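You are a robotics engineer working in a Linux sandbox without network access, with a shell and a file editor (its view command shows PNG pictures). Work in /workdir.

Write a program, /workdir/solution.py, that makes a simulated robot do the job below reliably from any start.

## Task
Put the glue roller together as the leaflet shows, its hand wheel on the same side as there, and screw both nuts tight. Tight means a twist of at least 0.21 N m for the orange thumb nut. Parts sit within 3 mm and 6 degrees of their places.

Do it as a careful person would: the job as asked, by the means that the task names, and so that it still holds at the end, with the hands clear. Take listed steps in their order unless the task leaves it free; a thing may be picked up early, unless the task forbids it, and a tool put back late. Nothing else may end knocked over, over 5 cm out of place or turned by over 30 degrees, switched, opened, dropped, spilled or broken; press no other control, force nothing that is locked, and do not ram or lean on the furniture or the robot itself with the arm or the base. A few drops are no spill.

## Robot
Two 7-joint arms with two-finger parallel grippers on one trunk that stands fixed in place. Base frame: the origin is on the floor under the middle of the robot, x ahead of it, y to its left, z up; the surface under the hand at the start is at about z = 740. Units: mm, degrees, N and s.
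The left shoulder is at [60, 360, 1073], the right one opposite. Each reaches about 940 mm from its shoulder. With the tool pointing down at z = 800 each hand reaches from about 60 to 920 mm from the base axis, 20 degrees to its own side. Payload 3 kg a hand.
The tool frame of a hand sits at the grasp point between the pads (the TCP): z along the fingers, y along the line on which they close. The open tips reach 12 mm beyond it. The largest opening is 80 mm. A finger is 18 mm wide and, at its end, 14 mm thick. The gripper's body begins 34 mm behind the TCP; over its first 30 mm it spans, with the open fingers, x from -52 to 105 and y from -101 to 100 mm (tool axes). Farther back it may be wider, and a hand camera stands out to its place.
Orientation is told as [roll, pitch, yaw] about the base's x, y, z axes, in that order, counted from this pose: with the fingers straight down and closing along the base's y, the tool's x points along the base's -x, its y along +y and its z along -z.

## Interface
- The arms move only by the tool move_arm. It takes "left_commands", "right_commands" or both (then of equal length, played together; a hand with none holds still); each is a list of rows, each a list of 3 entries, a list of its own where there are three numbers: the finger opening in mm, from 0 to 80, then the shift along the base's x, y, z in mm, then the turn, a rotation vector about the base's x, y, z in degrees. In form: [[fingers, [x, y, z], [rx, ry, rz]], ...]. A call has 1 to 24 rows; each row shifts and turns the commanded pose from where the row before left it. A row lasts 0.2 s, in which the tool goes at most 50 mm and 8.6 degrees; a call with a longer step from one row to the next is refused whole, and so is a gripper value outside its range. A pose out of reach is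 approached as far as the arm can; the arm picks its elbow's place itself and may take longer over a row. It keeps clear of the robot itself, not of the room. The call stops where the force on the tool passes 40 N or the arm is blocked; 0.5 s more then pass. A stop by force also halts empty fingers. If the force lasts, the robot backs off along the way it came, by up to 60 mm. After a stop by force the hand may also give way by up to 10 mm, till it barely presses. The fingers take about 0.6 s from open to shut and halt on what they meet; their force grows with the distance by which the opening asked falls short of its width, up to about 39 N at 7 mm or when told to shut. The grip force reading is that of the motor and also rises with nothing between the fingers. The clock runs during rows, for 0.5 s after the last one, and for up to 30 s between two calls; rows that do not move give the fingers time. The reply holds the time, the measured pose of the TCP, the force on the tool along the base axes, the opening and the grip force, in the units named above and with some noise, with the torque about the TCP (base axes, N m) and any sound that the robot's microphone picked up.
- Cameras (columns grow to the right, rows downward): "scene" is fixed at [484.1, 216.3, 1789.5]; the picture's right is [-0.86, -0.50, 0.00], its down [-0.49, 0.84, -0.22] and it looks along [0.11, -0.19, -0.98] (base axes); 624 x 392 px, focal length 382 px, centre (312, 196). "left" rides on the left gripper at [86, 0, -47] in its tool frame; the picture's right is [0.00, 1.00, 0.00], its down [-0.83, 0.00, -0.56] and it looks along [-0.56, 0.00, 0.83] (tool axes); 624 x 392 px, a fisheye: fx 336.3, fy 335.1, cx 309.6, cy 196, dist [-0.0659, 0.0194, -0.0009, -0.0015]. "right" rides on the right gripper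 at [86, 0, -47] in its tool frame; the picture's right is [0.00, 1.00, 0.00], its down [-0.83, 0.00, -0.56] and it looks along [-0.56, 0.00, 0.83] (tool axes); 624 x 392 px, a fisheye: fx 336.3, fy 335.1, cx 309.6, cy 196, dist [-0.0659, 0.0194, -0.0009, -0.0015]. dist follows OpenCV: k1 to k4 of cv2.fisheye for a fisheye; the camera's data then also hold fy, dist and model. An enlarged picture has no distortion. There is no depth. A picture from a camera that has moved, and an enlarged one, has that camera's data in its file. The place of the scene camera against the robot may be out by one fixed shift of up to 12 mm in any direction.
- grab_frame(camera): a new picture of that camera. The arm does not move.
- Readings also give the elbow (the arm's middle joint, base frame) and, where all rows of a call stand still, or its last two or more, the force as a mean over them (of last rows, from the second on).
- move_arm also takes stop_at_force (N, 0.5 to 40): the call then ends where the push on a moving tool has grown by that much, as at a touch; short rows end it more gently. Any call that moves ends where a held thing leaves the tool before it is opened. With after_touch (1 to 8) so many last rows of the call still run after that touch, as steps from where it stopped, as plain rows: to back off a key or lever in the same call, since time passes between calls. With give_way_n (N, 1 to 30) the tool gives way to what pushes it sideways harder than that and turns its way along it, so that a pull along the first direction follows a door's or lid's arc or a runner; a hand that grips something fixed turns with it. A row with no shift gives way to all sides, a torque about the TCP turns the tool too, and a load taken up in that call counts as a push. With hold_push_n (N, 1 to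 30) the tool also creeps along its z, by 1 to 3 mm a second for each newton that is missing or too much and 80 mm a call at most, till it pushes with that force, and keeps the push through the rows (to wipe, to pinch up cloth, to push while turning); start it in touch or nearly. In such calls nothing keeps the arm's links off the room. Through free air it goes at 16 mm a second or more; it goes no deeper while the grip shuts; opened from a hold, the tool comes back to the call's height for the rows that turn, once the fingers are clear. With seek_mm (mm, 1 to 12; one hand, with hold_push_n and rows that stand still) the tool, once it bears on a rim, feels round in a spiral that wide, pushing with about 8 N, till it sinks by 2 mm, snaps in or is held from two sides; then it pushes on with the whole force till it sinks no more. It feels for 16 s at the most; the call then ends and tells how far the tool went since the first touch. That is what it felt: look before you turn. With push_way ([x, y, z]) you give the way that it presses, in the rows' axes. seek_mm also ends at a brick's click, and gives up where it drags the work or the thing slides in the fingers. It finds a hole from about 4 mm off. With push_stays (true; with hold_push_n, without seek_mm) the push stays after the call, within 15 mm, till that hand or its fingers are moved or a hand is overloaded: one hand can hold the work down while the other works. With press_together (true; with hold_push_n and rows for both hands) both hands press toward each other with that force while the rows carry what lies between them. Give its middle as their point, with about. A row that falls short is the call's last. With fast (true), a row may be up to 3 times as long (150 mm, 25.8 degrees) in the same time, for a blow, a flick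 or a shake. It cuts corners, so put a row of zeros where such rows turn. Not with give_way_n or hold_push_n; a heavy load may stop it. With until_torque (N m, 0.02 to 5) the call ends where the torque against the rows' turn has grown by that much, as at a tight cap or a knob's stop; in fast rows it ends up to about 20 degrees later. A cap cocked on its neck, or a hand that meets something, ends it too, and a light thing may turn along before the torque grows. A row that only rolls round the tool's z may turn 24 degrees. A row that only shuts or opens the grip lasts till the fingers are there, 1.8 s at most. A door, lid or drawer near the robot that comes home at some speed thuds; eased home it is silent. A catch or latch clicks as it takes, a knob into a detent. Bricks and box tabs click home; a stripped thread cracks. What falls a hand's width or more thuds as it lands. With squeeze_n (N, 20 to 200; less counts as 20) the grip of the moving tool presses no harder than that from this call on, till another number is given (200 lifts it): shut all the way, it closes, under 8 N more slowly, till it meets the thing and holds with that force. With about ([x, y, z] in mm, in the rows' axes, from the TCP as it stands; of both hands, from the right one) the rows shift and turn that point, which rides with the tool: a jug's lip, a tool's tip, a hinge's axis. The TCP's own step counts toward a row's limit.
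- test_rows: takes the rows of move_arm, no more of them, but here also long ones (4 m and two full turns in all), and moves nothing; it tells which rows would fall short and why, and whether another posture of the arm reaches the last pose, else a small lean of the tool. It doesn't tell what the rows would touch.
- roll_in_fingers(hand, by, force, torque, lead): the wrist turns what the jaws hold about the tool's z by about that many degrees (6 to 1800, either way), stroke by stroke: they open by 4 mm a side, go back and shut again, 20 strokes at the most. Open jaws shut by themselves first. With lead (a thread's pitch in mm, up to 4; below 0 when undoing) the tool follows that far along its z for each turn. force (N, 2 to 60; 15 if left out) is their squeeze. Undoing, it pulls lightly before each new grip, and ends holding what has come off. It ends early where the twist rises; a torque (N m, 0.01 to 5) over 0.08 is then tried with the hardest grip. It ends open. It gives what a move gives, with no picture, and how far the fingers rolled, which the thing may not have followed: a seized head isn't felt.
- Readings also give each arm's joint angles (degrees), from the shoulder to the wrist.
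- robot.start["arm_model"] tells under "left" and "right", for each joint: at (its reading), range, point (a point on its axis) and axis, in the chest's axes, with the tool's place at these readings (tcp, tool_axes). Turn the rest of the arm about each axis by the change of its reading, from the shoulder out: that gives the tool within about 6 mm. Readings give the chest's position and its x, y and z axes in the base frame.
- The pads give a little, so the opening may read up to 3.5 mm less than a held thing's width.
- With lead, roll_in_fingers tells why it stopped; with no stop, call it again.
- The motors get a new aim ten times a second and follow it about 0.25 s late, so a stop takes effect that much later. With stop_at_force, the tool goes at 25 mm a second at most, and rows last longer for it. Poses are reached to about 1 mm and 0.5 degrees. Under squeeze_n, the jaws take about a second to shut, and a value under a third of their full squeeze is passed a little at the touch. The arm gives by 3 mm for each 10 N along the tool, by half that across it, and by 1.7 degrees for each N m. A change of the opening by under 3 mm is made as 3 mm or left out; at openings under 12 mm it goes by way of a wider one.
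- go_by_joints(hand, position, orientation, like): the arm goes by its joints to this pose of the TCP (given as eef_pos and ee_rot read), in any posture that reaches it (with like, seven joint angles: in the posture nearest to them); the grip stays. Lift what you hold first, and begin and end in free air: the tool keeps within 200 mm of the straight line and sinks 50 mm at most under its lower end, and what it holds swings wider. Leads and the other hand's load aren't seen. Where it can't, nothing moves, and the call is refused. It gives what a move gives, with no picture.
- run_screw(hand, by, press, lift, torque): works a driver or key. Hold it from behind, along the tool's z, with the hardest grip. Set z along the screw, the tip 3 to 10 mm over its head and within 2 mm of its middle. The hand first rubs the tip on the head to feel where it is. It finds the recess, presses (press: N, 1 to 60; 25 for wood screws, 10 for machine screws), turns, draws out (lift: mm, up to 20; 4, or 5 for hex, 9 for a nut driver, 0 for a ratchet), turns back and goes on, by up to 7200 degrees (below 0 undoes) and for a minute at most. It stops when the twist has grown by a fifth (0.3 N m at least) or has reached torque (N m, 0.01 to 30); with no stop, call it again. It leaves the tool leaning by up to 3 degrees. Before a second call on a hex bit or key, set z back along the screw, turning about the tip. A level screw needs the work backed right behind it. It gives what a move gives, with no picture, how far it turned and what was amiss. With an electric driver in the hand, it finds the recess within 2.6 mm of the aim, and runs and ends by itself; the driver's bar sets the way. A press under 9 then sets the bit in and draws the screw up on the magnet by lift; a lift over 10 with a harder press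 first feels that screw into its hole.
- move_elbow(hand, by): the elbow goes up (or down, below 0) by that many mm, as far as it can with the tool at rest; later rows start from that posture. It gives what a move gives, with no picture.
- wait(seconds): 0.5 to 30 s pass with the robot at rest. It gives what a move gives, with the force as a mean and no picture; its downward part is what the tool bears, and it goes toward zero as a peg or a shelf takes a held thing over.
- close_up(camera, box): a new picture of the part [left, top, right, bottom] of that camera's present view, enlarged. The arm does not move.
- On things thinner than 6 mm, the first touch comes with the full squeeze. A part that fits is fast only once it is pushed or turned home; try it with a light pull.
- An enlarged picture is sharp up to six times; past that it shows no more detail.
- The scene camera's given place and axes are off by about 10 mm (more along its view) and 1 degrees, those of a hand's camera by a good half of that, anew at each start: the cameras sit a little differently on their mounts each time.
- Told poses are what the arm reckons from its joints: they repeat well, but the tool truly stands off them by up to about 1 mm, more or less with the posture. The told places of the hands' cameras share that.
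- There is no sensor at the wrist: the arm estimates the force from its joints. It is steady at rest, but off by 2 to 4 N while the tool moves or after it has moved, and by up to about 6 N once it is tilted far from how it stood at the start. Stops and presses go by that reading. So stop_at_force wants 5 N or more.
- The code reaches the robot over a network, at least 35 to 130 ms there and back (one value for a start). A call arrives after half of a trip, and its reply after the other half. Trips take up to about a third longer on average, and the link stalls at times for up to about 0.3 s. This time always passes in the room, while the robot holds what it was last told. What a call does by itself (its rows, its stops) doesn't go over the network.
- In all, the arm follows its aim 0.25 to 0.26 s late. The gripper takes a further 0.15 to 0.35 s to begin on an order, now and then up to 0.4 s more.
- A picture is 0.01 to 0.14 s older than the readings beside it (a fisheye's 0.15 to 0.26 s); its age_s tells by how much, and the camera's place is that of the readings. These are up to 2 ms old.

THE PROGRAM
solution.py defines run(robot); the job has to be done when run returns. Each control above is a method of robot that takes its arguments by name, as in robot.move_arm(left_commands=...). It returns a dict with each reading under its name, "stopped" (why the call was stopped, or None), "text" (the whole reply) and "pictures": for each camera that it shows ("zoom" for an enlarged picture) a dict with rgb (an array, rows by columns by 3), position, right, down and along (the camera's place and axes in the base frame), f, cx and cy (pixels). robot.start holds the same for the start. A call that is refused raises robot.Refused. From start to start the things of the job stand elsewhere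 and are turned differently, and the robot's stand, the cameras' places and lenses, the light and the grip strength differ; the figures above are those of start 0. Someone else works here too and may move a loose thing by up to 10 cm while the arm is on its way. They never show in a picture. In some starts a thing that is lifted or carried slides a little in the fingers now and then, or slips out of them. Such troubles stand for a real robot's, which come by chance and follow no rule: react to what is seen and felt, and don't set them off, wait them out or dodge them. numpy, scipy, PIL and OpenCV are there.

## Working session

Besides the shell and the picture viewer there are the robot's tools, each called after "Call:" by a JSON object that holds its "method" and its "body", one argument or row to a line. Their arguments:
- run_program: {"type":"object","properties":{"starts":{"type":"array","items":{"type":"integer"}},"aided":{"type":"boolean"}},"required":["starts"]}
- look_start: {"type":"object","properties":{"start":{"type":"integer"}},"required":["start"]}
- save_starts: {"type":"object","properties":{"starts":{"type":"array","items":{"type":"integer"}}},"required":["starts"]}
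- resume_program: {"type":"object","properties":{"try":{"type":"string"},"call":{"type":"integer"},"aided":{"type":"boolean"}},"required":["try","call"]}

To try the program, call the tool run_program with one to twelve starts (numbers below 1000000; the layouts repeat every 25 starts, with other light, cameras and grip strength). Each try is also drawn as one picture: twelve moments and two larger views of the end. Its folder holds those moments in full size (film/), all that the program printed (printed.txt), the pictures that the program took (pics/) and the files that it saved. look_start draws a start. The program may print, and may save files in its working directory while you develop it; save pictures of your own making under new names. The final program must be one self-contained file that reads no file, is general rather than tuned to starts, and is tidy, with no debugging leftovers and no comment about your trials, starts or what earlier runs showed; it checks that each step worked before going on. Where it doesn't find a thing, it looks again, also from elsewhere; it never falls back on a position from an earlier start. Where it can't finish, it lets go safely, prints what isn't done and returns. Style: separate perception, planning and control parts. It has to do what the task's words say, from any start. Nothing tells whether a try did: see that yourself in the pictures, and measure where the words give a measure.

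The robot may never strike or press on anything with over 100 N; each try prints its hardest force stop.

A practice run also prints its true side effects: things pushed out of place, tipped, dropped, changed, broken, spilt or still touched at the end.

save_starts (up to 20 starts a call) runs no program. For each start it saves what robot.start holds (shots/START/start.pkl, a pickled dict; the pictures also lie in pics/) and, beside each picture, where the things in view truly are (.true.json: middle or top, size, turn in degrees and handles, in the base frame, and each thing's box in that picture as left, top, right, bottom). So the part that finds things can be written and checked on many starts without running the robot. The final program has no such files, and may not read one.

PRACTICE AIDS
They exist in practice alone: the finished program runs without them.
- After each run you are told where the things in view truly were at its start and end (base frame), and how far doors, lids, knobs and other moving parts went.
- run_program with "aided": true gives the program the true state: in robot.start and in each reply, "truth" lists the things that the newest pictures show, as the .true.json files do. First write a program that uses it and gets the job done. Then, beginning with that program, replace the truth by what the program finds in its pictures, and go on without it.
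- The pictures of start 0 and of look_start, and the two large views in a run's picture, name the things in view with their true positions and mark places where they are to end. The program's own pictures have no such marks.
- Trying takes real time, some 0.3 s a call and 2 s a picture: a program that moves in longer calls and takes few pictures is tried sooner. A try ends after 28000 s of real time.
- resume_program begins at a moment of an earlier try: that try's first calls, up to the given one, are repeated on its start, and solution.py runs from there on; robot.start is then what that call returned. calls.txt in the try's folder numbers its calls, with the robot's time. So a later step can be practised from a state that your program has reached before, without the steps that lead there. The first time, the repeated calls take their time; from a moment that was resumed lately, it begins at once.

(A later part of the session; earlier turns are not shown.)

```bash
cd /workdir && cat src/20_perception.py
```

```text
# ======================================================================================
# Perception: colour patches say where to look, fitted edges say what lies there and how
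# ======================================================================================
PICTURE_SIZE = np.array([624, 392])
HOUSING = 35.0
# Each colour is a polygon over log(red / green) and log(green / blue).
COLOURS = {"orange": [(0.40, 0.30), (0.46, 0.62), (0.8, 1.6), (1.6, 1.6), (0.9, 0.42)],
           "gold": [(0.08, 0.60), (0.42, 0.64), (0.8, 1.6), (0.8, 3), (0.0, 3)],
           "blue": [(-0.08, -0.22), (-0.22, -0.1), (-1.2, -0.3), (-1.2, -1.5), (-0.08, -1.5)],
           "green": [(-0.22, 0.27), (-0.2, 1.2), (-1.5, 1.2), (-1.2, 0.36)],
           "red": [(0.27, -0.2), (0.30, 0.13), (0.6, 0.30), (1.4, 0.5), (1.4, -0.2)],
           "grey": [(-0.12, -0.25), (-0.07, 0.02), (0.0, 0.16), (0.06, 0.17), (0.10, 0.08), (0.08, -0.25)]}
ON_TABLE = np.array([20, 20, 0.4, 0.12, 0.12, 10])
LOOSE = np.array([10, 10, 10, 20, 20, 20])
GOOD_SCORE = 0.45
PICTURE_SLACK = np.array([0.4, 0.4, 0.4, 0.05, 0.05, 0.05])


def certainty(spread):
    """Inverse variances for spreads in mm and degrees."""
    return np.diag(np.r_[spread[:3], np.radians(spread[3:])] ** -2.0)


def as_step(transform):
    return np.r_[transform[:3, 3], np.radians(rotation_vector(transform))]


def told_pose(shot):
    axes = np.array([shot["right"], shot["down"], shot["along"]]).T
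    return pose(shot["position"], Rotation.from_matrix(axes).as_matrix())


class Camera:
    """A hand camera: its lens, its told place on the hand, and the correction found for that."""

    def __init__(self, shot, tool):
        self.focal = np.array([shot["f"], shot.get("fy", shot["f"])])
        self.middle = np.array([shot["cx"], shot["cy"]])
        self.distortion = shot.get("dist")
        self.correction = np.eye(4)
        self.certainty = certainty(np.array([5, 5, 8, 0.7, 0.7, 0.7]))
        self.mount, self.readings = inverse(tool) @ told_pose(shot), 1

    def note(self, shot, tool):
        self.readings += 1
        self.mount = blend(self.mount, inverse(tool) @ told_pose(shot), 1 / self.readings)

    def pixels(self, points):
        """Where points, given in the camera's frame, fall in its whole picture."""
        off_axis = np.arctan2(np.linalg.norm(points[..., :2], axis=-1), points[..., 2])[..., None]
        if self.distortion is None:
            spread = np.tan(np.minimum(off_axis, 1.4))
        else:
            powers = np.minimum(off_axis, 1.3) ** (2 * np.arange(1, 5))
            spread = off_axis * (1 + powers @ np.asarray(self.distortion)[:, None])
        return self.middle + self.focal * spread * unit(points[..., :2])


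class Picture:
    """An enlarged picture, free of distortion, with the hand as it stood in it."""

    def __init__(self, shot, camera, hand):
        self.rgb, self.focal, self.middle = shot["rgb"], shot["f"], np.array([shot["cx"], shot["cy"]])
        self.told, self.camera, self.hand = told_pose(shot), camera, hand
        self.tool = self.told @ inverse(camera.mount)
        self._gradients = {}

    @property
    def pose(self):
        return self.told @ self.camera.correction

    @property
    def eye(self):
        return self.pose[:3, 3]

    def project(self, points):
        seen = apply(inverse(self.pose), points)
        return self.focal * seen[..., :2] / np.maximum(seen[..., 2:], 1) + self.middle

    def rays(self, pixels):
        flat = (np.asarray(pixels, float) - self.middle) / self.focal
        return np.concatenate([flat, np.ones_like(flat[..., :1])], -1) @ self.pose[:3, :3].T

    def on_level(self, pixels, height):
        rays = self.rays(pixels)
        return self.eye + rays * (height - self.eye[2]) / np.minimum(rays[..., 2:], -0.05)

    def shows(self, points, blockers=()):
        """Whether the points lie in the picture and clear of the hand and the blockers."""
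        pixels = self.project(points)
        clear = ((pixels > 3) & (pixels < np.array(self.rgb.shape[1::-1]) - 4)).all(1)
        for solids, place in [(self.hand, self.tool)] + [(thing.solids, thing.pose) for thing in blockers]:
            back, index = inverse(place), np.flatnonzero(clear)
            if len(index):
                eye, local = apply(back, self.eye), apply(back, points[index])
                beyond_housing = HOUSING * (solids is self.hand) * unit(local.mean(0) - eye)
                clear[index] = ~solids.hides(local, eye + beyond_housing)
        return clear

    def gradients(self, level):
        if level not in self._gradients:
            image = 100 * np.log(self.rgb.astype(np.float32) + 30)
            for _ in range(level):
                image = cv2.pyrDown(image)
            image = cv2.GaussianBlur(image, (0, 0), 0.6 if level else 1.0)
            self._gradients[level] = [cv2.Sobel(image, -1, *way, scale=1 / 8) for way in ((1, 0), (0, 1))]
        return self._gradients[level]

    def match(self, pixels, normals, reach):
        """For each pixel: how far along its normal the likeliest edge lies, and how good that is."""
        level = int(np.clip(np.ceil(np.log2(reach / 3.5)), 0, 3))
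        scale = 2 ** level
        steps = np.arange(-int(2.5 * reach / scale) - 2, int(2.5 * reach / scale) + 3)
        probes = (pixels[:, None] / scale + steps[:, None] * normals[:, None]).astype(np.float32)
        dx, dy = (cv2.remap(image, probes, None, cv2.INTER_LINEAR) for image in self.gradients(level))
        nx, ny = normals.astype(np.float32).T[..., None, None]
        across, along = (np.sqrt(np.einsum("ijk,ijk->ij", part, part))
                         for part in (dx * nx + dy * ny, dy * nx - dx * ny))
        inner = across[:, 1:-1]
        strength = np.maximum(inner - 1.5 * along[:, 1:-1], 0)
        strength *= (inner >= across[:, :-2]) & (inner > across[:, 2:])
        quality = strength ** 2 / (strength ** 2 + 9) * (0.72 + 0.1 * np.log1p(strength))
        quality *= np.exp(-0.5 * (steps[1:-1] * scale / reach) ** 2)
        rows, best = np.arange(len(pixels)), quality.argmax(1)
        before, peak, after = (across[rows, best + k] for k in range(3))
        between = np.clip(0.5 * (after - before) / np.maximum(2 * peak - before - after, 1e-6), -0.5, 0.5)
        return (steps[best + 1] + between) * scale, quality[rows, best]

    @cached_property
    def edges(self):
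        """Both ends of a short stroke through each edge pixel."""
        dx, dy = self.gradients(1)
        rows, columns = np.nonzero(cv2.Canny((16 * dx).astype(np.int16), (16 * dy).astype(np.int16),
                                             28, 52, L2gradient=True))
        dx, dy = dx[rows, columns], dy[rows, columns]
        strongest = np.arange(len(rows)), (dx ** 2 + dy ** 2).argmax(1)
        pixels = 2.0 * np.c_[columns, rows]
        return pixels, pixels + unit(np.c_[-dy[strongest], dx[strongest]])

    @cached_property
    def colours(self):
        """A mask for each colour."""
        image = np.log(cv2.GaussianBlur(self.rgb.astype(np.float32), (0, 0), 1.3) + 8)
        cells = np.clip((image[..., :2] - image[..., 1:] + 2) * 100, 0, 499).astype(int)
        return {name: cv2.fillPoly(np.zeros((500, 500), np.uint8), [np.int32((np.array(corners) + 2) * 100)],
                                   1)[cells[..., 1], cells[..., 0]] for name, corners in COLOURS.items()}

    def tint(self, points, colour):
        """1 where the picture has that colour at a point, else 0."""
        pixels = self.project(points).astype(np.float32).reshape(-1, points.shape[-2], 2)
        return cv2.remap(self.colours[colour], pixels, None, cv2.INTER_NEAREST).reshape(points.shape[:-1])


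@dataclass(eq=False)
class Patch:
    """A stretch of one colour: where it lies and how many square mm it covers."""
    colour: str
    centre: np.ndarray
    area: float
    radius: float
    pictures: list = field(default_factory=list)


def colour_patches(picture, colours, known=(), height=TABLE_TOP + 18):
    """Patches of these colours that neither the hand nor a known thing accounts for."""
    free = np.ones(picture.rgb.shape[:2], np.uint8)
    for solids, place in [(picture.hand, picture.tool)] + [(thing.solids, thing.pose) for thing in known]:
        for body in solids.bodies:
            corners = apply(place, body)
            is_floor = np.ptp(body[:, 0]) > 150 and np.ptp(body[:, 2]) < 12
            if not is_floor and apply(inverse(picture.pose), corners)[:, 2].min() > 15:
                outline = cv2.convexHull(picture.project(corners).astype(np.int32))
                cv2.fillConvexPoly(free, outline, 0)
    free = cv2.erode(free, np.ones((9, 9), np.uint8))
    patches = []
    for colour in colours:
        mask = cv2.morphologyEx(picture.colours[colour] * free, cv2.MORPH_OPEN, np.ones((4, 4), np.uint8))
        mask = cv2.morphologyEx(mask, cv2.MORPH_CLOSE, np.ones((9, 9), np.uint8))
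        count, labels, boxes, middles = cv2.connectedComponentsWithStats(mask)
        for label in range(1, count):
            centre = picture.on_level(middles[label], height)
            scale = apply(inverse(picture.pose), centre)[2] / picture.focal
            area = boxes[label, cv2.CC_STAT_AREA] * scale ** 2
            if area > 120:
                pixels = np.argwhere(labels == label)[::5, ::-1]
                radius = np.linalg.norm(pixels - middles[label], axis=1).max() * scale
                patches.append(Patch(colour, centre, area, radius))
    return patches


@dataclass(eq=False)
class Match:
    """A fitted pose: how well its edges agree, their length and share in view, and how much had the colour."""
    pose: np.ndarray
    score: float
    length: float
    seen: float
    tint: float

    @property
    def evidence(self):
        return (self.score - 0.3) * self.length


def edge_pulls(picture, points, tangents, reach):
    """For edge points in the camera's frame: the way to each one's edge, its distance, weight and quality."""
    depth = np.maximum(points[:, 2:], 10)
    flat = points[:, :2] / depth
    normals = unit(tangents[:, :2] - flat * tangents[:, 2:])[:, ::-1] * (-1, 1)
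    scale = picture.focal / depth[:, 0]
    reach = max(1.5, reach * np.median(scale))
    offsets, quality = picture.match(picture.focal * flat + picture.middle, normals, reach)
    weights = quality / (1 + (1.5 * offsets / reach) ** 2) / (0.3 ** 2 + scale ** -2)
    return np.c_[normals, -(normals * flat).sum(1)], offsets / scale, weights, quality


def fit(kind, start, pictures, spread, reach, blockers=(), calibrate=False):
    """Move a shape from `start` till its edges lie on those of the pictures.

    spread tells how far it may be off (mm and degrees, in its own axes), reach how far edges are sought.
    With calibrate, the camera's place on the hand is corrected as well. From a single picture,
    the pose is the one that this picture shows, whatever the error of the camera's told place."""
    shape, camera = kind.shape, pictures[0].camera
    state = np.zeros((2 + len(pictures), 6))
    priors = [certainty(spread), camera.certainty if calibrate else 1e12 * np.eye(6)]
    for picture in pictures:
        doubt = np.linalg.inv(certainty(PICTURE_SLACK)) + (not calibrate) * np.linalg.inv(picture.camera.certainty)
        priors.append(np.linalg.inv(doubt))
    reaches = np.repeat(np.geomspace(reach, 0.2, 2 + int(2 * np.log(reach / 0.2))), 2)
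    place, views = start, []
    for round_number, reach in enumerate(reaches):
        if round_number in (0, len(reaches) // 2):
            views = [_showing(shape, place, picture, blockers) for picture in pictures]
        normal, target = block_diag(*priors), -block_diag(*priors) @ state.ravel()
        scores = np.zeros(2)
        for k, (picture, (index, points, exactness, _)) in enumerate(zip(pictures, views)):
            if len(index) < 10:
                continue
            view = inverse(picture.pose @ nudge(state[1]) @ nudge(state[2 + k])) @ place
            seen = apply(view, points)
            ways, misses, weights, quality = edge_pulls(picture, seen, shape.tangents[index] @ view[:3, :3].T, reach)
            own = ways @ view[:3, :3]
            rates = np.zeros((len(index), len(state), 6))
            rates[:, 0] = np.c_[own, np.cross(points, own)]
            rates[:, 1] = rates[:, 2 + k] = -np.c_[ways, np.cross(seen, ways)]
            rates = rates.reshape(len(index), -1)
            weights = weights * exactness * shape.weights[index]
            normal += rates.T @ (rates * weights[:, None])
            target += rates.T @ (weights * misses)
            scores += quality @ shape.weights[index], shape.weights[index].sum()
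        steps = np.linalg.solve(normal, target).reshape(-1, 6)
        place = place @ nudge(steps[0])
        state += steps
        state[0] = as_step(inverse(start) @ place)
    if len(pictures) == 1:
        place = pictures[0].pose @ inverse(pictures[0].pose @ nudge(state[2])) @ place
    match = Match(place, scores[0] / max(scores[1], 1), scores[1], np.mean([view[3] for view in views]),
                  tint_share(kind, place, pictures, blockers))
    if calibrate and match.score > GOOD_SCORE:
        camera.correction = camera.correction @ nudge(state[1])
        camera.certainty = np.linalg.inv(np.linalg.inv(normal)[6:12, 6:12])
    return match


def _showing(shape, place, picture, blockers):
    eye = apply(inverse(place), picture.eye)
    facing = shape.facing(eye)
    index = facing[picture.shows(apply(place, shape.points[facing]), blockers)]
    return (index, *shape.seen_at(index, eye), shape.weights[index].sum() / max(shape.weights[facing].sum(), 1))


def tint_share(kind, place, pictures, blockers=()):
    if not kind.colour:
        return 1.0
    points = apply(place, kind.shape.inner)
    tints = np.concatenate([picture.tint(points, kind.colour)[picture.shows(points, blockers)]
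                            for picture in pictures])
    return float(tints.mean()) if len(tints) else 0.0


@lru_cache(maxsize=None)
def ways_to_lie(kind):
    """Poses that cover all the ways in which a thing may lie, its lowest point at height 0."""
    shape = kind.shape
    if kind.stands:
        yaws = range(-134, -45, 4) if kind is LEAFLET else range(0, 360 // len(kind.twins), 6)
        return np.array([turn(EZ, yaw) @ shift(*-shape.centre[:2]) for yaw in yaws])
    if kind.rolls:
        leans, yaw_step = [turn(EY, angle) for angle in range(-24, 25, 6)], 6
    else:
        large = shape.radius > 45
        ups = np.vstack([np.eye(3), -np.eye(3), sphere_points(160 if large else 120)])
        twins = np.array(kind.twins)[:, :3, :3]
        ups = [up for up in ups if (twins @ up @ (0.1, 0.2, 1)).max() < up @ (0.1, 0.2, 1) + 0.03]
        leans, yaw_step = [align(up, EZ) for up in ups], 10 if large else 15
    poses = np.array([turn(EZ, yaw) @ lean @ pose(-shape.centre) for lean in leans for yaw in range(0, 360, yaw_step)])
    poses[:, 2, 3] -= (poses[:, 2, :3] @ shape.solids.corners.T + poses[:, 2, 3:]).min(1)
    return poses


def _outlines(shape, poses, picture):
    """Points and tangents, in the shape's frame, of the edges that each pose shows."""
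    sights = picture.eye - poses[:, :3, :3] @ shape.centre - poses[:, :3, 3]
    index = np.array([shape.outline(sight @ place[:3, :3]) for sight, place in zip(sights, poses)])
    return shape.points[index], shape.tangents[index]


def _placed(poses, points):
    return points @ poses[:, :3, :3].transpose(0, 2, 1) + poses[:, None, :3, 3]


def scan(kind, poses, pictures, cell, half):
    """Slide each pose over a grid on the table; give the best place and its merit for each."""
    shape, width, bins = kind.shape, 2 * half + 1, 8
    height = min(np.mean(poses[:, 2, :3] @ shape.centre + poses[:, 2, 3]), TABLE_TOP + 70)
    merits = np.zeros((len(poses), width, width), np.float32)
    for picture in pictures:
        eye = picture.eye

        def cast(points):
            share = (height - eye[2]) / np.minimum(points[..., 2:] - eye[2], -60)
            return (eye + (points - eye) * share)[..., :2] / cell

        points, tangents = _outlines(shape, poses, picture)
        spots, inner = cast(_placed(poses, points)), cast(_placed(poses, shape.inner))
        ways = cast(_placed(poses, points + tangents)) - spots
        everywhere = np.concatenate([spots, inner], 1).reshape(-1, 2)
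        corner = np.floor(everywhere.min(0)) - half
        size = (np.ceil(everywhere.max(0)) + half + 1 - corner).astype(int)

        here, ahead = (picture.on_level(pixels, height)[:, :2] / cell for pixels in picture.edges)
        slopes = np.arctan2(*(ahead - here).T) * bins / np.pi
        here = np.round(2 * (here - corner)).astype(int)
        inside = ((here >= 0) & (here < 2 * size)).all(1)
        maps = np.zeros((bins + 1, *size), np.float32)
        for k in range(bins):
            far = np.ones(2 * size, np.uint8)
            far[tuple(here[inside & (np.abs(wrap(slopes - k, bins)) < 0.95)].T)] = 0
            maps[k] = np.exp(-cv2.distanceTransform(far, cv2.DIST_L2, 3)[::2, ::2].clip(0, 20) ** 2 / 7)
        maps[:bins] += 0.5 - 0.5 * maps[:bins].mean(0)
        if kind.colour:
            grid = (np.moveaxis(np.indices(size), 0, -1) + corner) * cell
            maps[bins] = picture.tint(np.dstack([grid, np.full(size, height)]), kind.colour)
        windows = sliding_window_view((maps * 160).astype(np.uint8), (width, width), axis=(1, 2))

        channels = np.round(np.arctan2(ways[..., 0], ways[..., 1]) * bins / np.pi).astype(int) % bins
        channels = np.c_[channels, np.full(inner.shape[:2], bins)]
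        cells = np.round(np.concatenate([spots, inner], 1) - corner).astype(int) - half
        for first in range(0, len(poses), 200):
            part = slice(first, first + 200)
            merits[part] += windows[channels[part], cells[part, :, 0], cells[part, :, 1]].sum(1, dtype=np.uint16)
    merits = merits.reshape(len(poses), -1)
    moved = poses.copy()
    moved[:, :2, 3] += (np.c_[np.divmod(merits.argmax(1), width)] - half) * cell
    return moved, merits.max(1)


def settle(kind, poses, pictures, reach):
    """Pull many poses onto the pictures' edges at once; give the better ones, best first."""
    shape = kind.shape
    damping = certainty(ON_TABLE / 4 if kind.stands else LOOSE / 8) + 1e9 * np.diag([0, 0, 0, kind.rolls, 0, 0])
    if kind.stands:
        damping += 1e9 * np.diag([0, 0, 1, 1, 1, 0])
    for share in (1.3, 0.9, 0.6, 0.4):
        outlines = [_outlines(shape, poses, picture) for picture in pictures]
        for _ in range(3):
            normal, target, merits = np.tile(damping, (len(poses), 1, 1)), 0, 0
            for picture, (points, tangents) in zip(pictures, outlines):
                views = inverse(picture.pose) @ poses
                ways, misses, weights, quality = (part.reshape(*points.shape[:2], -1) for part in edge_pulls(
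                    picture, _placed(views, points).reshape(-1, 3),
                    (tangents @ views[:, :3, :3].transpose(0, 2, 1)).reshape(-1, 3), reach * share))
                own = ways @ views[:, :3, :3]
                rates = np.concatenate([own, np.cross(points, own)], -1)
                weighted = (rates * weights).transpose(0, 2, 1)
                normal, target = normal + weighted @ rates, target + weighted @ misses
                merits = merits + quality.mean((1, 2))
            poses = poses @ nudge(np.linalg.solve(normal, target)[..., 0])
        sunken = (poses[:, 2, :3] @ shape.solids.corners.T + poses[:, 2, 3:]).min(1) < TABLE_TOP - 6
        poses = poses[np.argsort(sunken - merits)[:max(12, len(poses) * 2 // 3)]]
    return poses


def same_pose(kind, a, b, distance, angle):
    """Whether two poses of a thing agree, its symmetry allowed for."""
    if np.linalg.norm(apply(a, kind.shape.centre) - apply(b, kind.shape.centre)) > distance:
        return False
    if kind.rolls:
        return min(angle_between(a[:3, 0], (b @ twin)[:3, 0]) for twin in kind.twins) < angle
    if kind is NUT:
        return angle_between(a[:3, 2], b[:3, 2]) < angle
    return min(difference(a, b @ twin)[1] for twin in kind.twins) < angle


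def upright(kind, place):
    """Of the poses that look the same, the one whose z points up the most."""
    if kind.rolls:
        return place @ turn(EX, np.degrees(np.arctan2(-place[2, 1], place[2, 2])))
    return max((place @ twin for twin in kind.twins), key=lambda option: round(option[2, 2], 3))


def search(kind, seeds, pictures, span, levels=(0.0,), blockers=(), possible=lambda place: True):
    """The possible pose of a thing that suits the pictures best, within `span` of one of the seeds."""
    cell = 6.0 if kind.stands else 3.0 if kind.shape.radius > 45 else 2.0
    starts = np.concatenate([shift(*seed[:2], TABLE_TOP + level) @ ways_to_lie(kind)
                             for seed in seeds for level in levels])
    poses, merits = scan(kind, starts, pictures, cell, int(span / cell))
    finalists = []
    for place in settle(kind, poses[np.argsort(-merits)[:90]], pictures, cell):
        if len(finalists) < 4 and not any(same_pose(kind, place, other, cell, 8) for other in finalists):
            finalists.append(place)
    matches = [fit(kind, place, pictures, ON_TABLE if kind.stands else LOOSE, cell / 2, blockers)
               for place in finalists]
    best = max(matches, key=lambda match: match.evidence * (1 + possible(match.pose)))
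    best.pose = upright(kind, best.pose)
    return best


def on_table(place):
    return shift(*place[:2, 3], TABLE_TOP) @ turn(EZ, heading(place))


def calibrate(pictures, sightings, blockers):
    """Correct a camera's place on its hand from pictures of the frame, and the pose that each one shows."""
    camera, start = pictures[0].camera, on_table(sightings[0])
    marks = np.array([(x, y, z) for x in SIDES for y, z in ((0, POST_TOP), (-80, 0), (50, 0))])
    seen = [apply(inverse(picture.pose) @ place, marks) for picture, place in zip(pictures, sightings)]
    stiffness = np.linalg.cholesky(camera.certainty).T

    def frame_at(values):
        return start @ shift(*values[6:8]) @ turn(EZ, values[8])

    def misses(values):
        gaps = [apply(picture.pose @ nudge(values[:6]), points) - apply(frame_at(values), marks)
                for picture, points in zip(pictures, seen)]
        return np.r_[np.ravel(gaps), stiffness @ values[:6]]

    values = least_squares(misses, np.zeros(9), loss="soft_l1", x_scale=[1] * 3 + [0.005] * 3 + [1] * 3).x
    before = camera.correction
    camera.correction = before @ nudge(values[:6])
    match = fit(FRAME, frame_at(values), pictures, ON_TABLE, 1.5, blockers, calibrate=True)
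    if match.score <= GOOD_SCORE:
        camera.correction = before
    return match
```

```bash
cd /workdir && cat src/30_planning.py src/32_grasps.py
```

```text
# ======================================================================================
# Planning: reach, free room, routes and viewpoints
# ======================================================================================
DOWN = turn(EY, 180)
CEILING = TABLE_TOP + 155
TRAVEL_ROOM = 12.0


@dataclass(eq=False)
class Postures:
    """For each tool pose: its cost (inf if out of reach), the wrist's turn, and balls round the forearm."""
    cost: np.ndarray
    twist: np.ndarray
    bearing: np.ndarray
    balls: np.ndarray


class Kinematics:
    """An arm with its elbow up, measured from the robot's model of it."""

    def __init__(self, model, chest):
        points, axes = apply(chest, model["point"]), np.array(model["axis"]) @ chest[:3, :3].T
        tool = chest @ pose(model["tcp"], np.array(model["tool_axes"]).T)
        self.shoulder, elbow, wrist = points[0], points[3], points[4]
        self.upper, self.fore = np.linalg.norm(elbow - self.shoulder), np.linalg.norm(wrist - elbow)
        self.droop = np.arccos(abs(unit(wrist - elbow) @ axes[4]))
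        x, y, z = -apply(inverse(tool), wrist)
        self.back, self.aside = z, np.hypot(x, y)
        turns = np.sign(axes[6] @ tool[:3, 2]) * (np.array(model["range"][6]) - model["at"][6])
        self.mid_twist, self.free_twist = turns.mean() - np.degrees(np.arctan2(y, x)), np.ptp(turns) / 2 - 14

    def postures(self, tools):
        tools = np.asarray(tools)
        along = tools[..., :3, 2]
        hub = tools[..., :3, 3] - self.back * along
        forearm = unit(unit(hub - self.shoulder) - 0.6 * EZ)
        for _ in range(6):
            outward = unit(forearm - (forearm * along).sum(-1, keepdims=True) * along)
            line = hub - self.aside * outward - self.shoulder
            length = np.linalg.norm(line, axis=-1, keepdims=True)
            inner = (self.fore ** 2 + length ** 2 - self.upper ** 2) / (2 * self.fore * length)
            slope = np.arcsin(line[..., 2:] / length) - np.arccos(np.clip(inner, -1, 1)) - self.droop
            forearm = unit(line * (1, 1, 0)) * np.cos(slope) + EZ * np.sin(slope)
        sideways = np.cross(along, outward)
        twist = np.degrees(np.arctan2((tools[..., :3, 0] * sideways).sum(-1), (tools[..., :3, 0] * outward).sum(-1)))
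        twist = wrap(twist - self.mid_twist)
        stretch = length[..., 0] / (self.upper + self.fore)
        bend = np.degrees(np.arccos(np.clip((forearm * along).sum(-1), -1, 1)))
        forward = (outward * line).sum(-1) > 0
        cost = (np.maximum(stretch - 0.94, 0) / 0.04) ** 2 + (np.maximum(35 - bend, 0) / 15) ** 2 + (
            np.maximum(np.abs(twist) - self.free_twist + 25, 0) / 25) ** 2
        able = (stretch < 0.99) & (stretch > 0.33) & (bend > 14) & forward & (np.abs(twist) < self.free_twist)
        wrist = self.shoulder + line
        balls = [wrist - back * forearm + side * sideways for back in (0, 90, 180) for side in (-75, 0, 75)]
        return Postures(np.where(able, cost, np.inf), twist + self.mid_twist,
                        np.degrees(np.arctan2(line[..., 1], line[..., 0])), np.stack(balls, -2))

    def split(self, tools):
        """Each pose's lean from the vertical, as a rotation vector, and its turn as the wrist is wound."""
        tools, postures = np.asarray(tools), self.postures(tools)
        axes = np.cross(-EZ, tools[:, :3, 2])
        leans = unit(axes) * np.arctan2(np.linalg.norm(axes, axis=1), -tools[:, 2, 2])[:, None]
        across = Rotation.from_rotvec(-leans).apply(tools[:, :3, 0])
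        wound = postures.bearing - postures.twist
        return np.degrees(leans), wound + wrap(np.degrees(np.arctan2(across[:, 1], across[:, 0])) - wound) - 180

    def sweep(self, start, goal):
        """Poses on the straight way, turning the way round that the wrist's range allows."""
        leans, spins = self.split([start, goal])
        count = int(max(np.linalg.norm(goal[:3, 3] - start[:3, 3]) / 25,
                        np.hypot(spins[1] - spins[0], np.linalg.norm(leans[1] - leans[0])) / 7.5)) + 1
        shares = np.arange(1, count + 1) / count
        return [pose(start[:3, 3] + share * (goal[:3, 3] - start[:3, 3]))
                @ turn(leans[0] + share * (leans[1] - leans[0]))
                @ turn(EZ, spins[0] + share * (spins[1] - spins[0])) @ DOWN for share in shares]


class Obstacles:
    """The table and some of the things on it."""
    BALL_RADIUS = 58.0

    def __init__(self, things):
        self.things = list(things)
        self.clouds = [apply(thing.pose, thing.solids.cloud) for thing in self.things]
        self.boxes = np.array([(cloud.min(0), cloud.max(0)) for cloud in self.clouds]).reshape(-1, 2, 3)

    def _near(self, points, enough):
        gaps = np.maximum(self.boxes[:, 0] - points.max(0), points.min(0) - self.boxes[:, 1]).max(1)
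        return [(self.things[k], self.clouds[k]) for k in np.flatnonzero(gaps < enough + 5)]

    def room(self, solids, place, enough):
        """Free distance round these solids, counted up to `enough`."""
        points, back = apply(place, solids.cloud), inverse(place)
        least = min(enough, points[:, 2].min() - TABLE_TOP)
        for thing, cloud in self._near(points, enough):
            reach = least + thing.kind.berth
            if least > -3:
                least = min(solids.clearance(apply(back, cloud), reach),
                            thing.solids.clearance(apply(inverse(thing.pose), points), reach)) - thing.kind.berth
        return least

    def bear(self, kind, place):
        """Whether a thing at that pose would rest on something, neither floating nor sunk in."""
        return abs(self.room(kind.shape.solids, place, 5)) < 3

    def rested(self, kind, place):
        """A fitted pose put right: level if it nearly is, and just touching what it lies on."""
        axis = np.abs(place[2, :3]).argmax()
        up = place[:3, axis] * np.sign(place[2, axis])
        if angle_between(up, EZ) < 2.5 and not kind.rolls:
            centre = apply(place, kind.shape.centre)
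            place = pose(centre) @ align(up, EZ) @ pose(-centre) @ place
        return shift(z=-np.clip(self.room(kind.shape.solids, place, 5), -2, 2)) @ place

    def way_room(self, kinematics, tools, bodies, enough):
        """Least room along these tool poses for the bodies (solids, pose in the tool); -inf if out of reach."""
        postures = kinematics.postures(tools)
        if not np.isfinite(postures.cost).all() or np.abs(np.diff(postures.twist)).max(initial=0) > 60:
            return -np.inf
        balls, reach = postures.balls.reshape(-1, 3), enough + self.BALL_RADIUS
        least = min([reach, balls[:, 2].min() - TABLE_TOP - BOARD_THICKNESS] + [
            thing.solids.clearance(apply(inverse(thing.pose), balls), reach)
            for thing, _ in self._near(balls, reach)]) - self.BALL_RADIUS
        for tool, (solids, place) in itertools.product(tools, bodies):
            if least > 0:
                least = self.room(solids, tool @ place, least)
        return least

    def hide(self, points, eye):
        """Which of the points some thing hides from the eye."""
        hidden = np.zeros(len(points), bool)
        for thing, _ in self._near(np.vstack([points, eye]), 0):
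            back = inverse(thing.pose)
            hidden |= thing.solids.hides(apply(back, points), apply(back, eye))
        return hidden


def lowest(tool, bodies):
    return min(apply(tool @ place, solids.corners)[:, 2].min() for solids, place in bodies)


def raised(tool, bodies):
    """The pose straight above this one from which the bodies pass over everything but the leaflet."""
    return shift(z=max(0.0, CEILING - lowest(tool, bodies))) @ tool


def line(start, goal, spacing):
    count = int(max(difference(start, goal)) / spacing) + 1
    return [blend(start, goal, k / count) for k in range(count + 1)]


def plan_route(arm, obstacles, goal):
    """Poses that lead up, across and to the place above the goal from which the tool sinks to it."""
    bodies, kinematics = arm.bodies(), arm.kinematics
    first, last = raised(arm.aim, bodies), raised(goal, bodies)
    wanted = min([TRAVEL_ROOM] + [obstacles.way_room(kinematics, [end], bodies, TRAVEL_ROOM) - 1
                                  for end in (first, last)])

    def drawn_back(tool, by):
        return pose(by * unit((kinematics.shoulder - tool[:3, 3]) * (1, 1, 0)) + by / 4 * EZ) @ tool

    for by in (0, 40, 90, 160, 240):
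        corners = [first, drawn_back(first, by), drawn_back(last, by), last] if by else [first, last]
        way = [raised(tool, bodies) for a, b in zip(corners, corners[1:]) for tool in kinematics.sweep(a, b)]
        if obstacles.way_room(kinematics, way, bodies, TRAVEL_ROOM) >= max(wanted, 2):
            return [first] + way
    return None


def in_sight(arm, tool, point, radius, obstacles):
    """Whether the hand's camera, with the tool at this pose, sees round the point."""
    view = tool @ arm.camera.mount @ arm.camera.correction
    points = point + radius * np.array([(0, 0, 0), EX, -EX, EY, -EY])
    pixels = arm.camera.pixels(apply(inverse(view), points))
    back = inverse(tool)
    eye = apply(back, view[:3, 3])
    local = apply(back, points)
    return bool(((pixels > 8) & (pixels < PICTURE_SIZE - 8)).all()
                and not arm.hand.hides(local, eye + HOUSING * unit(local[0] - eye)).any()
                and not obstacles.hide(points, view[:3, 3]).any())


def plan_view(arm, obstacles, blockers, point, radius, distance, earlier=()):
    """A pose from which the camera sees the point, if possible from another side than the earlier eyes did."""
    mount = arm.camera.mount @ arm.camera.correction
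    outward = unit((point - arm.kinematics.shoulder) * (1, 1, 0))
    tools, costs = [], []
    for lean, yaw, aim in itertools.product((0, 14, 28, -14), range(0, 360, 20), (4, 16)):
        tool = turn(np.cross(outward, EZ), lean) @ turn(EZ, yaw) @ DOWN
        sight = (tool @ mount @ turn(EX, aim))[:3, 2]
        steepness = angle_between(sight, -EZ)
        sameness = sum(np.exp(-(angle_between(sight, point - eye) / 35) ** 2) for eye in earlier)
        for stretch in (1.0, 1.25):
            tools.append(pose(point - stretch * distance * sight - (tool @ mount)[:3, 3]) @ tool)
            costs.append(6 * sameness + ((steepness - 30) / 16) ** 2 + abs(lean) / 40 + 3 * (stretch - 1))
    tools = np.array(tools)
    spins = arm.kinematics.split(np.concatenate([tools, arm.aim[None]]))[1]
    costs = (np.array(costs) + arm.kinematics.postures(tools).cost + np.abs(spins[:-1] - spins[-1]) / 250
             + np.linalg.norm(tools[:, :3, 3] - arm.aim[:3, 3], axis=1) / 500)
    for k in np.argsort(costs)[:np.isfinite(costs).sum()]:
        tool = tools[k]
        if (lowest(tool, arm.bodies()) > CEILING - 1 and in_sight(arm, tool, point, radius, blockers)
                and obstacles.way_room(arm.kinematics, [tool], arm.bodies(), 25) >= 20
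                and plan_route(arm, obstacles, tool)):
            return tool
    return None


# ======================================================================================
# Planning: a grasp that suits both the place where a part lies and the place where it goes
# ======================================================================================
PAD = np.array([(x, 0, z) for x in np.arange(-8.5, 9) for z in np.arange(-4.5, FINGER_TIP)])
HOVER = 40.0
LEAST_ROOM, AMPLE_ROOM = 1.2, 5.0
NEAR_EDGE = 545.0


@dataclass(eq=False)
class Grasp:
    """The tool's pose in the part's frame, the part's width there, and a cost for how unsure the hold is."""
    tool: np.ndarray
    width: float
    cost: float = 0.0

    def squared(self):
        """The same grasp with the pads flat on the part's faces, as they are once they press."""
        across, point = self.tool[:3, 1], self.tool[:3, 3]
        return Grasp(pose(point) @ align(across, np.round(across)) @ pose(-point) @ self.tool, self.width)


@dataclass(eq=False)
class Site:
    """The poses that a part has or may get, their costs, and what the hand has to allow for there."""
    poses: np.ndarray
    obstacles: Obstacles
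    spares: tuple
    costs: np.ndarray = 0.0
    falls: tuple = (0.0,)
    most_lean: float = 65.0


@dataclass(eq=False)
class Stance:
    """How the hand takes a part or lets it go: the part's resting pose, and the fingers' opening."""
    cost: float
    tool: np.ndarray
    rest: np.ndarray
    opening: float
    fall: float


@dataclass(eq=False)
class Transfer:
    cost: float
    arm: "Arm"
    grasp: Grasp
    take: Stance
    leave: Stance


@lru_cache(maxsize=None)
def grasps_of(kind):
    flips = (1,) if any(np.allclose(twin, HALF_TURN[1]) for twin in kind.twins) else (1, -1)
    grasps = []
    for grip in kind.grips:
        boxes = np.array(grip.boxes, float)
        low, high = boxes[:, 0].min(0), boxes[:, 1].max(0)
        width = (high - low) @ grip.axis
        hand = hand_solids(width + 4, width + 4)
        for angle, offset, bite, flip in itertools.product(grip.angles, grip.offsets, grip.bites, flips):
            along, across = apply(turn(grip.axis, angle), -EZ), flip * grip.axis
            through = (low + high) / 2 + offset * np.cross(grip.axis, along)
            slanted = np.abs(along) > 1e-6
            entry = ((np.where(along > 0, low, high) - through)[slanted] / along[slanted]).max()
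            tool = pose(through + (entry + bite - FINGER_TIP) * along,
                        np.array([np.cross(across, along), across, along]).T)
            pad = apply(tool, PAD)
            within = (pad[:, None] >= boxes[:, 0]) & (pad[:, None] <= boxes[:, 1]) | (grip.axis > 0)
            contact = pad[within.all(2).any(1)]
            if len(contact) >= 30 and hand.clearance(apply(inverse(tool), kind.shape.solids.cloud), 2) > 1:
                lever = np.cross(contact.mean(0) - kind.balance * EX, EZ) @ grip.axis
                grasps.append(Grasp(tool, width, 150 / len(contact) + (kind.weight * lever / 60) ** 2
                                    + abs(offset) / 40))
    return grasps


def backed_off(tool, by):
    """The pose that far back, on the steepest line that runs along the pads."""
    across = tool[:3, 1]
    return pose(by * unit(EZ - across[2] * across)) @ tool


def rough_costs(arm, site, grasps):
    """For each grasp and each of a site's poses: what the arm's posture and the hand's lean cost."""
    tools = site.poses[None] @ np.array([grasp.tool for grasp in grasps])[:, None]
    leans = np.degrees(np.arccos(np.clip(-tools[..., 2, 2], -1, 1)))
    costs, able = np.full(leans.shape, np.inf), leans < site.most_lean
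    heights = tools[able][:, 2] @ np.insert(hand_solids(0, 0).corners, 3, 1, axis=1).T
    able[able] = heights.min(1, initial=np.inf) > TABLE_TOP
    costs[able] = arm.kinematics.postures(tools[able]).cost + (leans[able] / 30) ** 2
    return costs + site.costs


def best_stance(arm, site, grasp, rough, bound=np.inf):
    """The cheapest way, under the bound, for the hand to come to or leave a site with this grasp."""
    def hand(spare):
        return hand_solids(round(grasp.width), round(min(grasp.width + spare, FULL_OPENING)))

    extras = sorted((fall / 12 + 8 / spare, fall, spare) for fall in site.falls for spare in site.spares)
    best = None
    for k in np.argsort(rough)[:14]:
        lowest_tool = site.poses[k] @ grasp.tool
        if rough[k] + extras[0][0] >= bound or site.obstacles.room(
                hand(min(site.spares)), shift(z=max(site.falls)) @ lowest_tool, 2) < LEAST_ROOM:
            continue
        for extra, fall, spare in extras:
            if rough[k] + extra < bound:
                tool, bodies = shift(z=fall) @ lowest_tool, [(hand(spare), np.eye(4))]
                way = [tool, backed_off(tool, 12), backed_off(tool, HOVER), raised(backed_off(tool, HOVER), bodies)]
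                room = site.obstacles.way_room(arm.kinematics, way, bodies, AMPLE_ROOM)
                cost = rough[k] + extra + 4 / room - 4 / AMPLE_ROOM if room >= LEAST_ROOM else np.inf
                if cost < bound:
                    best, bound = Stance(cost, tool, site.poses[k], min(grasp.width + spare, FULL_OPENING), fall), cost
    return best


def plan_leaving(arm, grasp, target):
    return best_stance(arm, target, grasp, rough_costs(arm, target, [grasp])[0])


def plan_transfer(arms, kind, source, target):
    """The best arm and grasp to take a part from one site to another, or None."""
    grasps, options = grasps_of(kind), []
    for arm in arms:
        here, there = rough_costs(arm, source, grasps), rough_costs(arm, target, grasps)
        options += [(grasp.cost + a.min() + b.min(), arm, grasp, a, b) for grasp, a, b in zip(grasps, here, there)]
    best, bound = None, np.inf
    for floor, arm, grasp, here, there in sorted(options, key=lambda option: option[0]):
        if floor + 1 >= bound:
            break
        take = best_stance(arm, source, grasp, here, bound - grasp.cost - there.min())
        leave = take and best_stance(arm, target, grasp, there, bound - grasp.cost - take.cost)
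        if leave:
            best = Transfer(grasp.cost + take.cost + leave.cost, arm, grasp, take, leave)
            bound = 0.95 * best.cost
    return best


def lying_site(thing, others):
    return Site(thing.pose @ np.array(thing.kind.twins), Obstacles(others), (18, 12, 7))


def seat_site(step, frame, others):
    return Site(frame.pose @ step.seat @ np.array(step.kind.twins), Obstacles(others), (10, 6),
                falls=tuple(np.unique(np.linspace(0, step.fall, 7))), most_lean=4.0 if step.kind is NUT else 50.0)


class Relief:
    """The table from above: how high things stand on it."""
    CELL, LOW, HIGH = 2.0, np.array([400.0, -700.0]), np.array([1200.0, 700.0])

    def __init__(self, things):
        self.heights = np.zeros(((self.HIGH - self.LOW) / self.CELL).astype(int), np.float32)
        bodies = [apply(thing.pose, body) for thing in things for body in thing.solids.bodies]
        for body in sorted(bodies, key=lambda body: body[:, 2].max()):
            outline = cv2.convexHull(np.stack(self.cells(body)[::-1], -1))
            cv2.fillConvexPoly(self.heights, outline, float(body[:, 2].max() - TABLE_TOP))
        self.heights[:int((NEAR_EDGE - self.LOW[0]) / self.CELL)] = -1

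    def cells(self, points):
        index = np.clip(np.round((points[..., :2] - self.LOW) / self.CELL), 0, np.array(self.heights.shape) - 1)
        return tuple(np.moveaxis(index.astype(np.int32), -1, 0))

    def margins(self, free):
        """For each cell, the distance to the nearest one that is not free."""
        return self.CELL * cv2.distanceTransform(free.astype(np.uint8), cv2.DIST_L2, 5)


def resting_sites(thing, others, shoulder):
    """Free, level spots within reach of that shoulder for a part: upright, else tipped so little
    that it rights itself, else lying on a side."""
    shape, relief = thing.kind.shape, Relief(others)
    spots = np.array(grid((NEAR_EDGE, -500), (860, 500), 12))
    cells, levels, costs = relief.cells(spots), np.zeros(len(spots)), np.full(len(spots), np.inf)
    for level in (0, BOARD_THICKNESS):
        spare = relief.margins(np.abs(relief.heights - level) < 0.5)[cells] - 0.8 * shape.radius
        levels[spare > 0], costs[spare > 0] = level, 8 / spare[spare > 0]
    for height, wanted in ((12, 45), (60, 110)):
        costs += 3 * np.maximum(1 - (relief.margins(relief.heights < height)[cells] - shape.radius) / wanted, 0)
    costs += np.maximum(np.linalg.norm(spots - shoulder[:2], axis=1) - 720, 0) / 12
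    chosen = []
    for k in np.argsort(costs)[:np.isfinite(costs).sum()]:
        if len(chosen) < 6 and all(np.linalg.norm(spots[k] - spots[other]) > 55 for other in chosen):
            chosen.append(k)
    size = shape.solids.high - shape.solids.low
    tips = 0.5 * np.degrees(np.arctan2(size[:2], size[2])).clip(0, 55)
    rocking = [turn(axis, side * tip) for axis, tip in zip((EY, EX), tips) for side in (-1, 1)]
    sides = [align(up, EZ) for up in (EX, -EX, EY, -EY) if np.abs(up) @ size < 60]
    for turns in [[np.eye(4)]] + [rocking, sides] * (not thing.kind.rolls):
        ways = list(itertools.product(chosen, turns, range(0, 360, 30)))
        if ways:
            poses = np.array([shift(*spots[k]) @ turn(EZ, yaw) @ tilt @ pose(-shape.centre) for k, tilt, yaw in ways])
            index = [way[0] for way in ways]
            poses[:, 2, 3] = TABLE_TOP + levels[index] - (poses[:, 2, :3] @ shape.solids.corners.T).min(1)
            yield Site(poses, Obstacles(others), (10, 6), costs[index], (0.0, 3.0))
```

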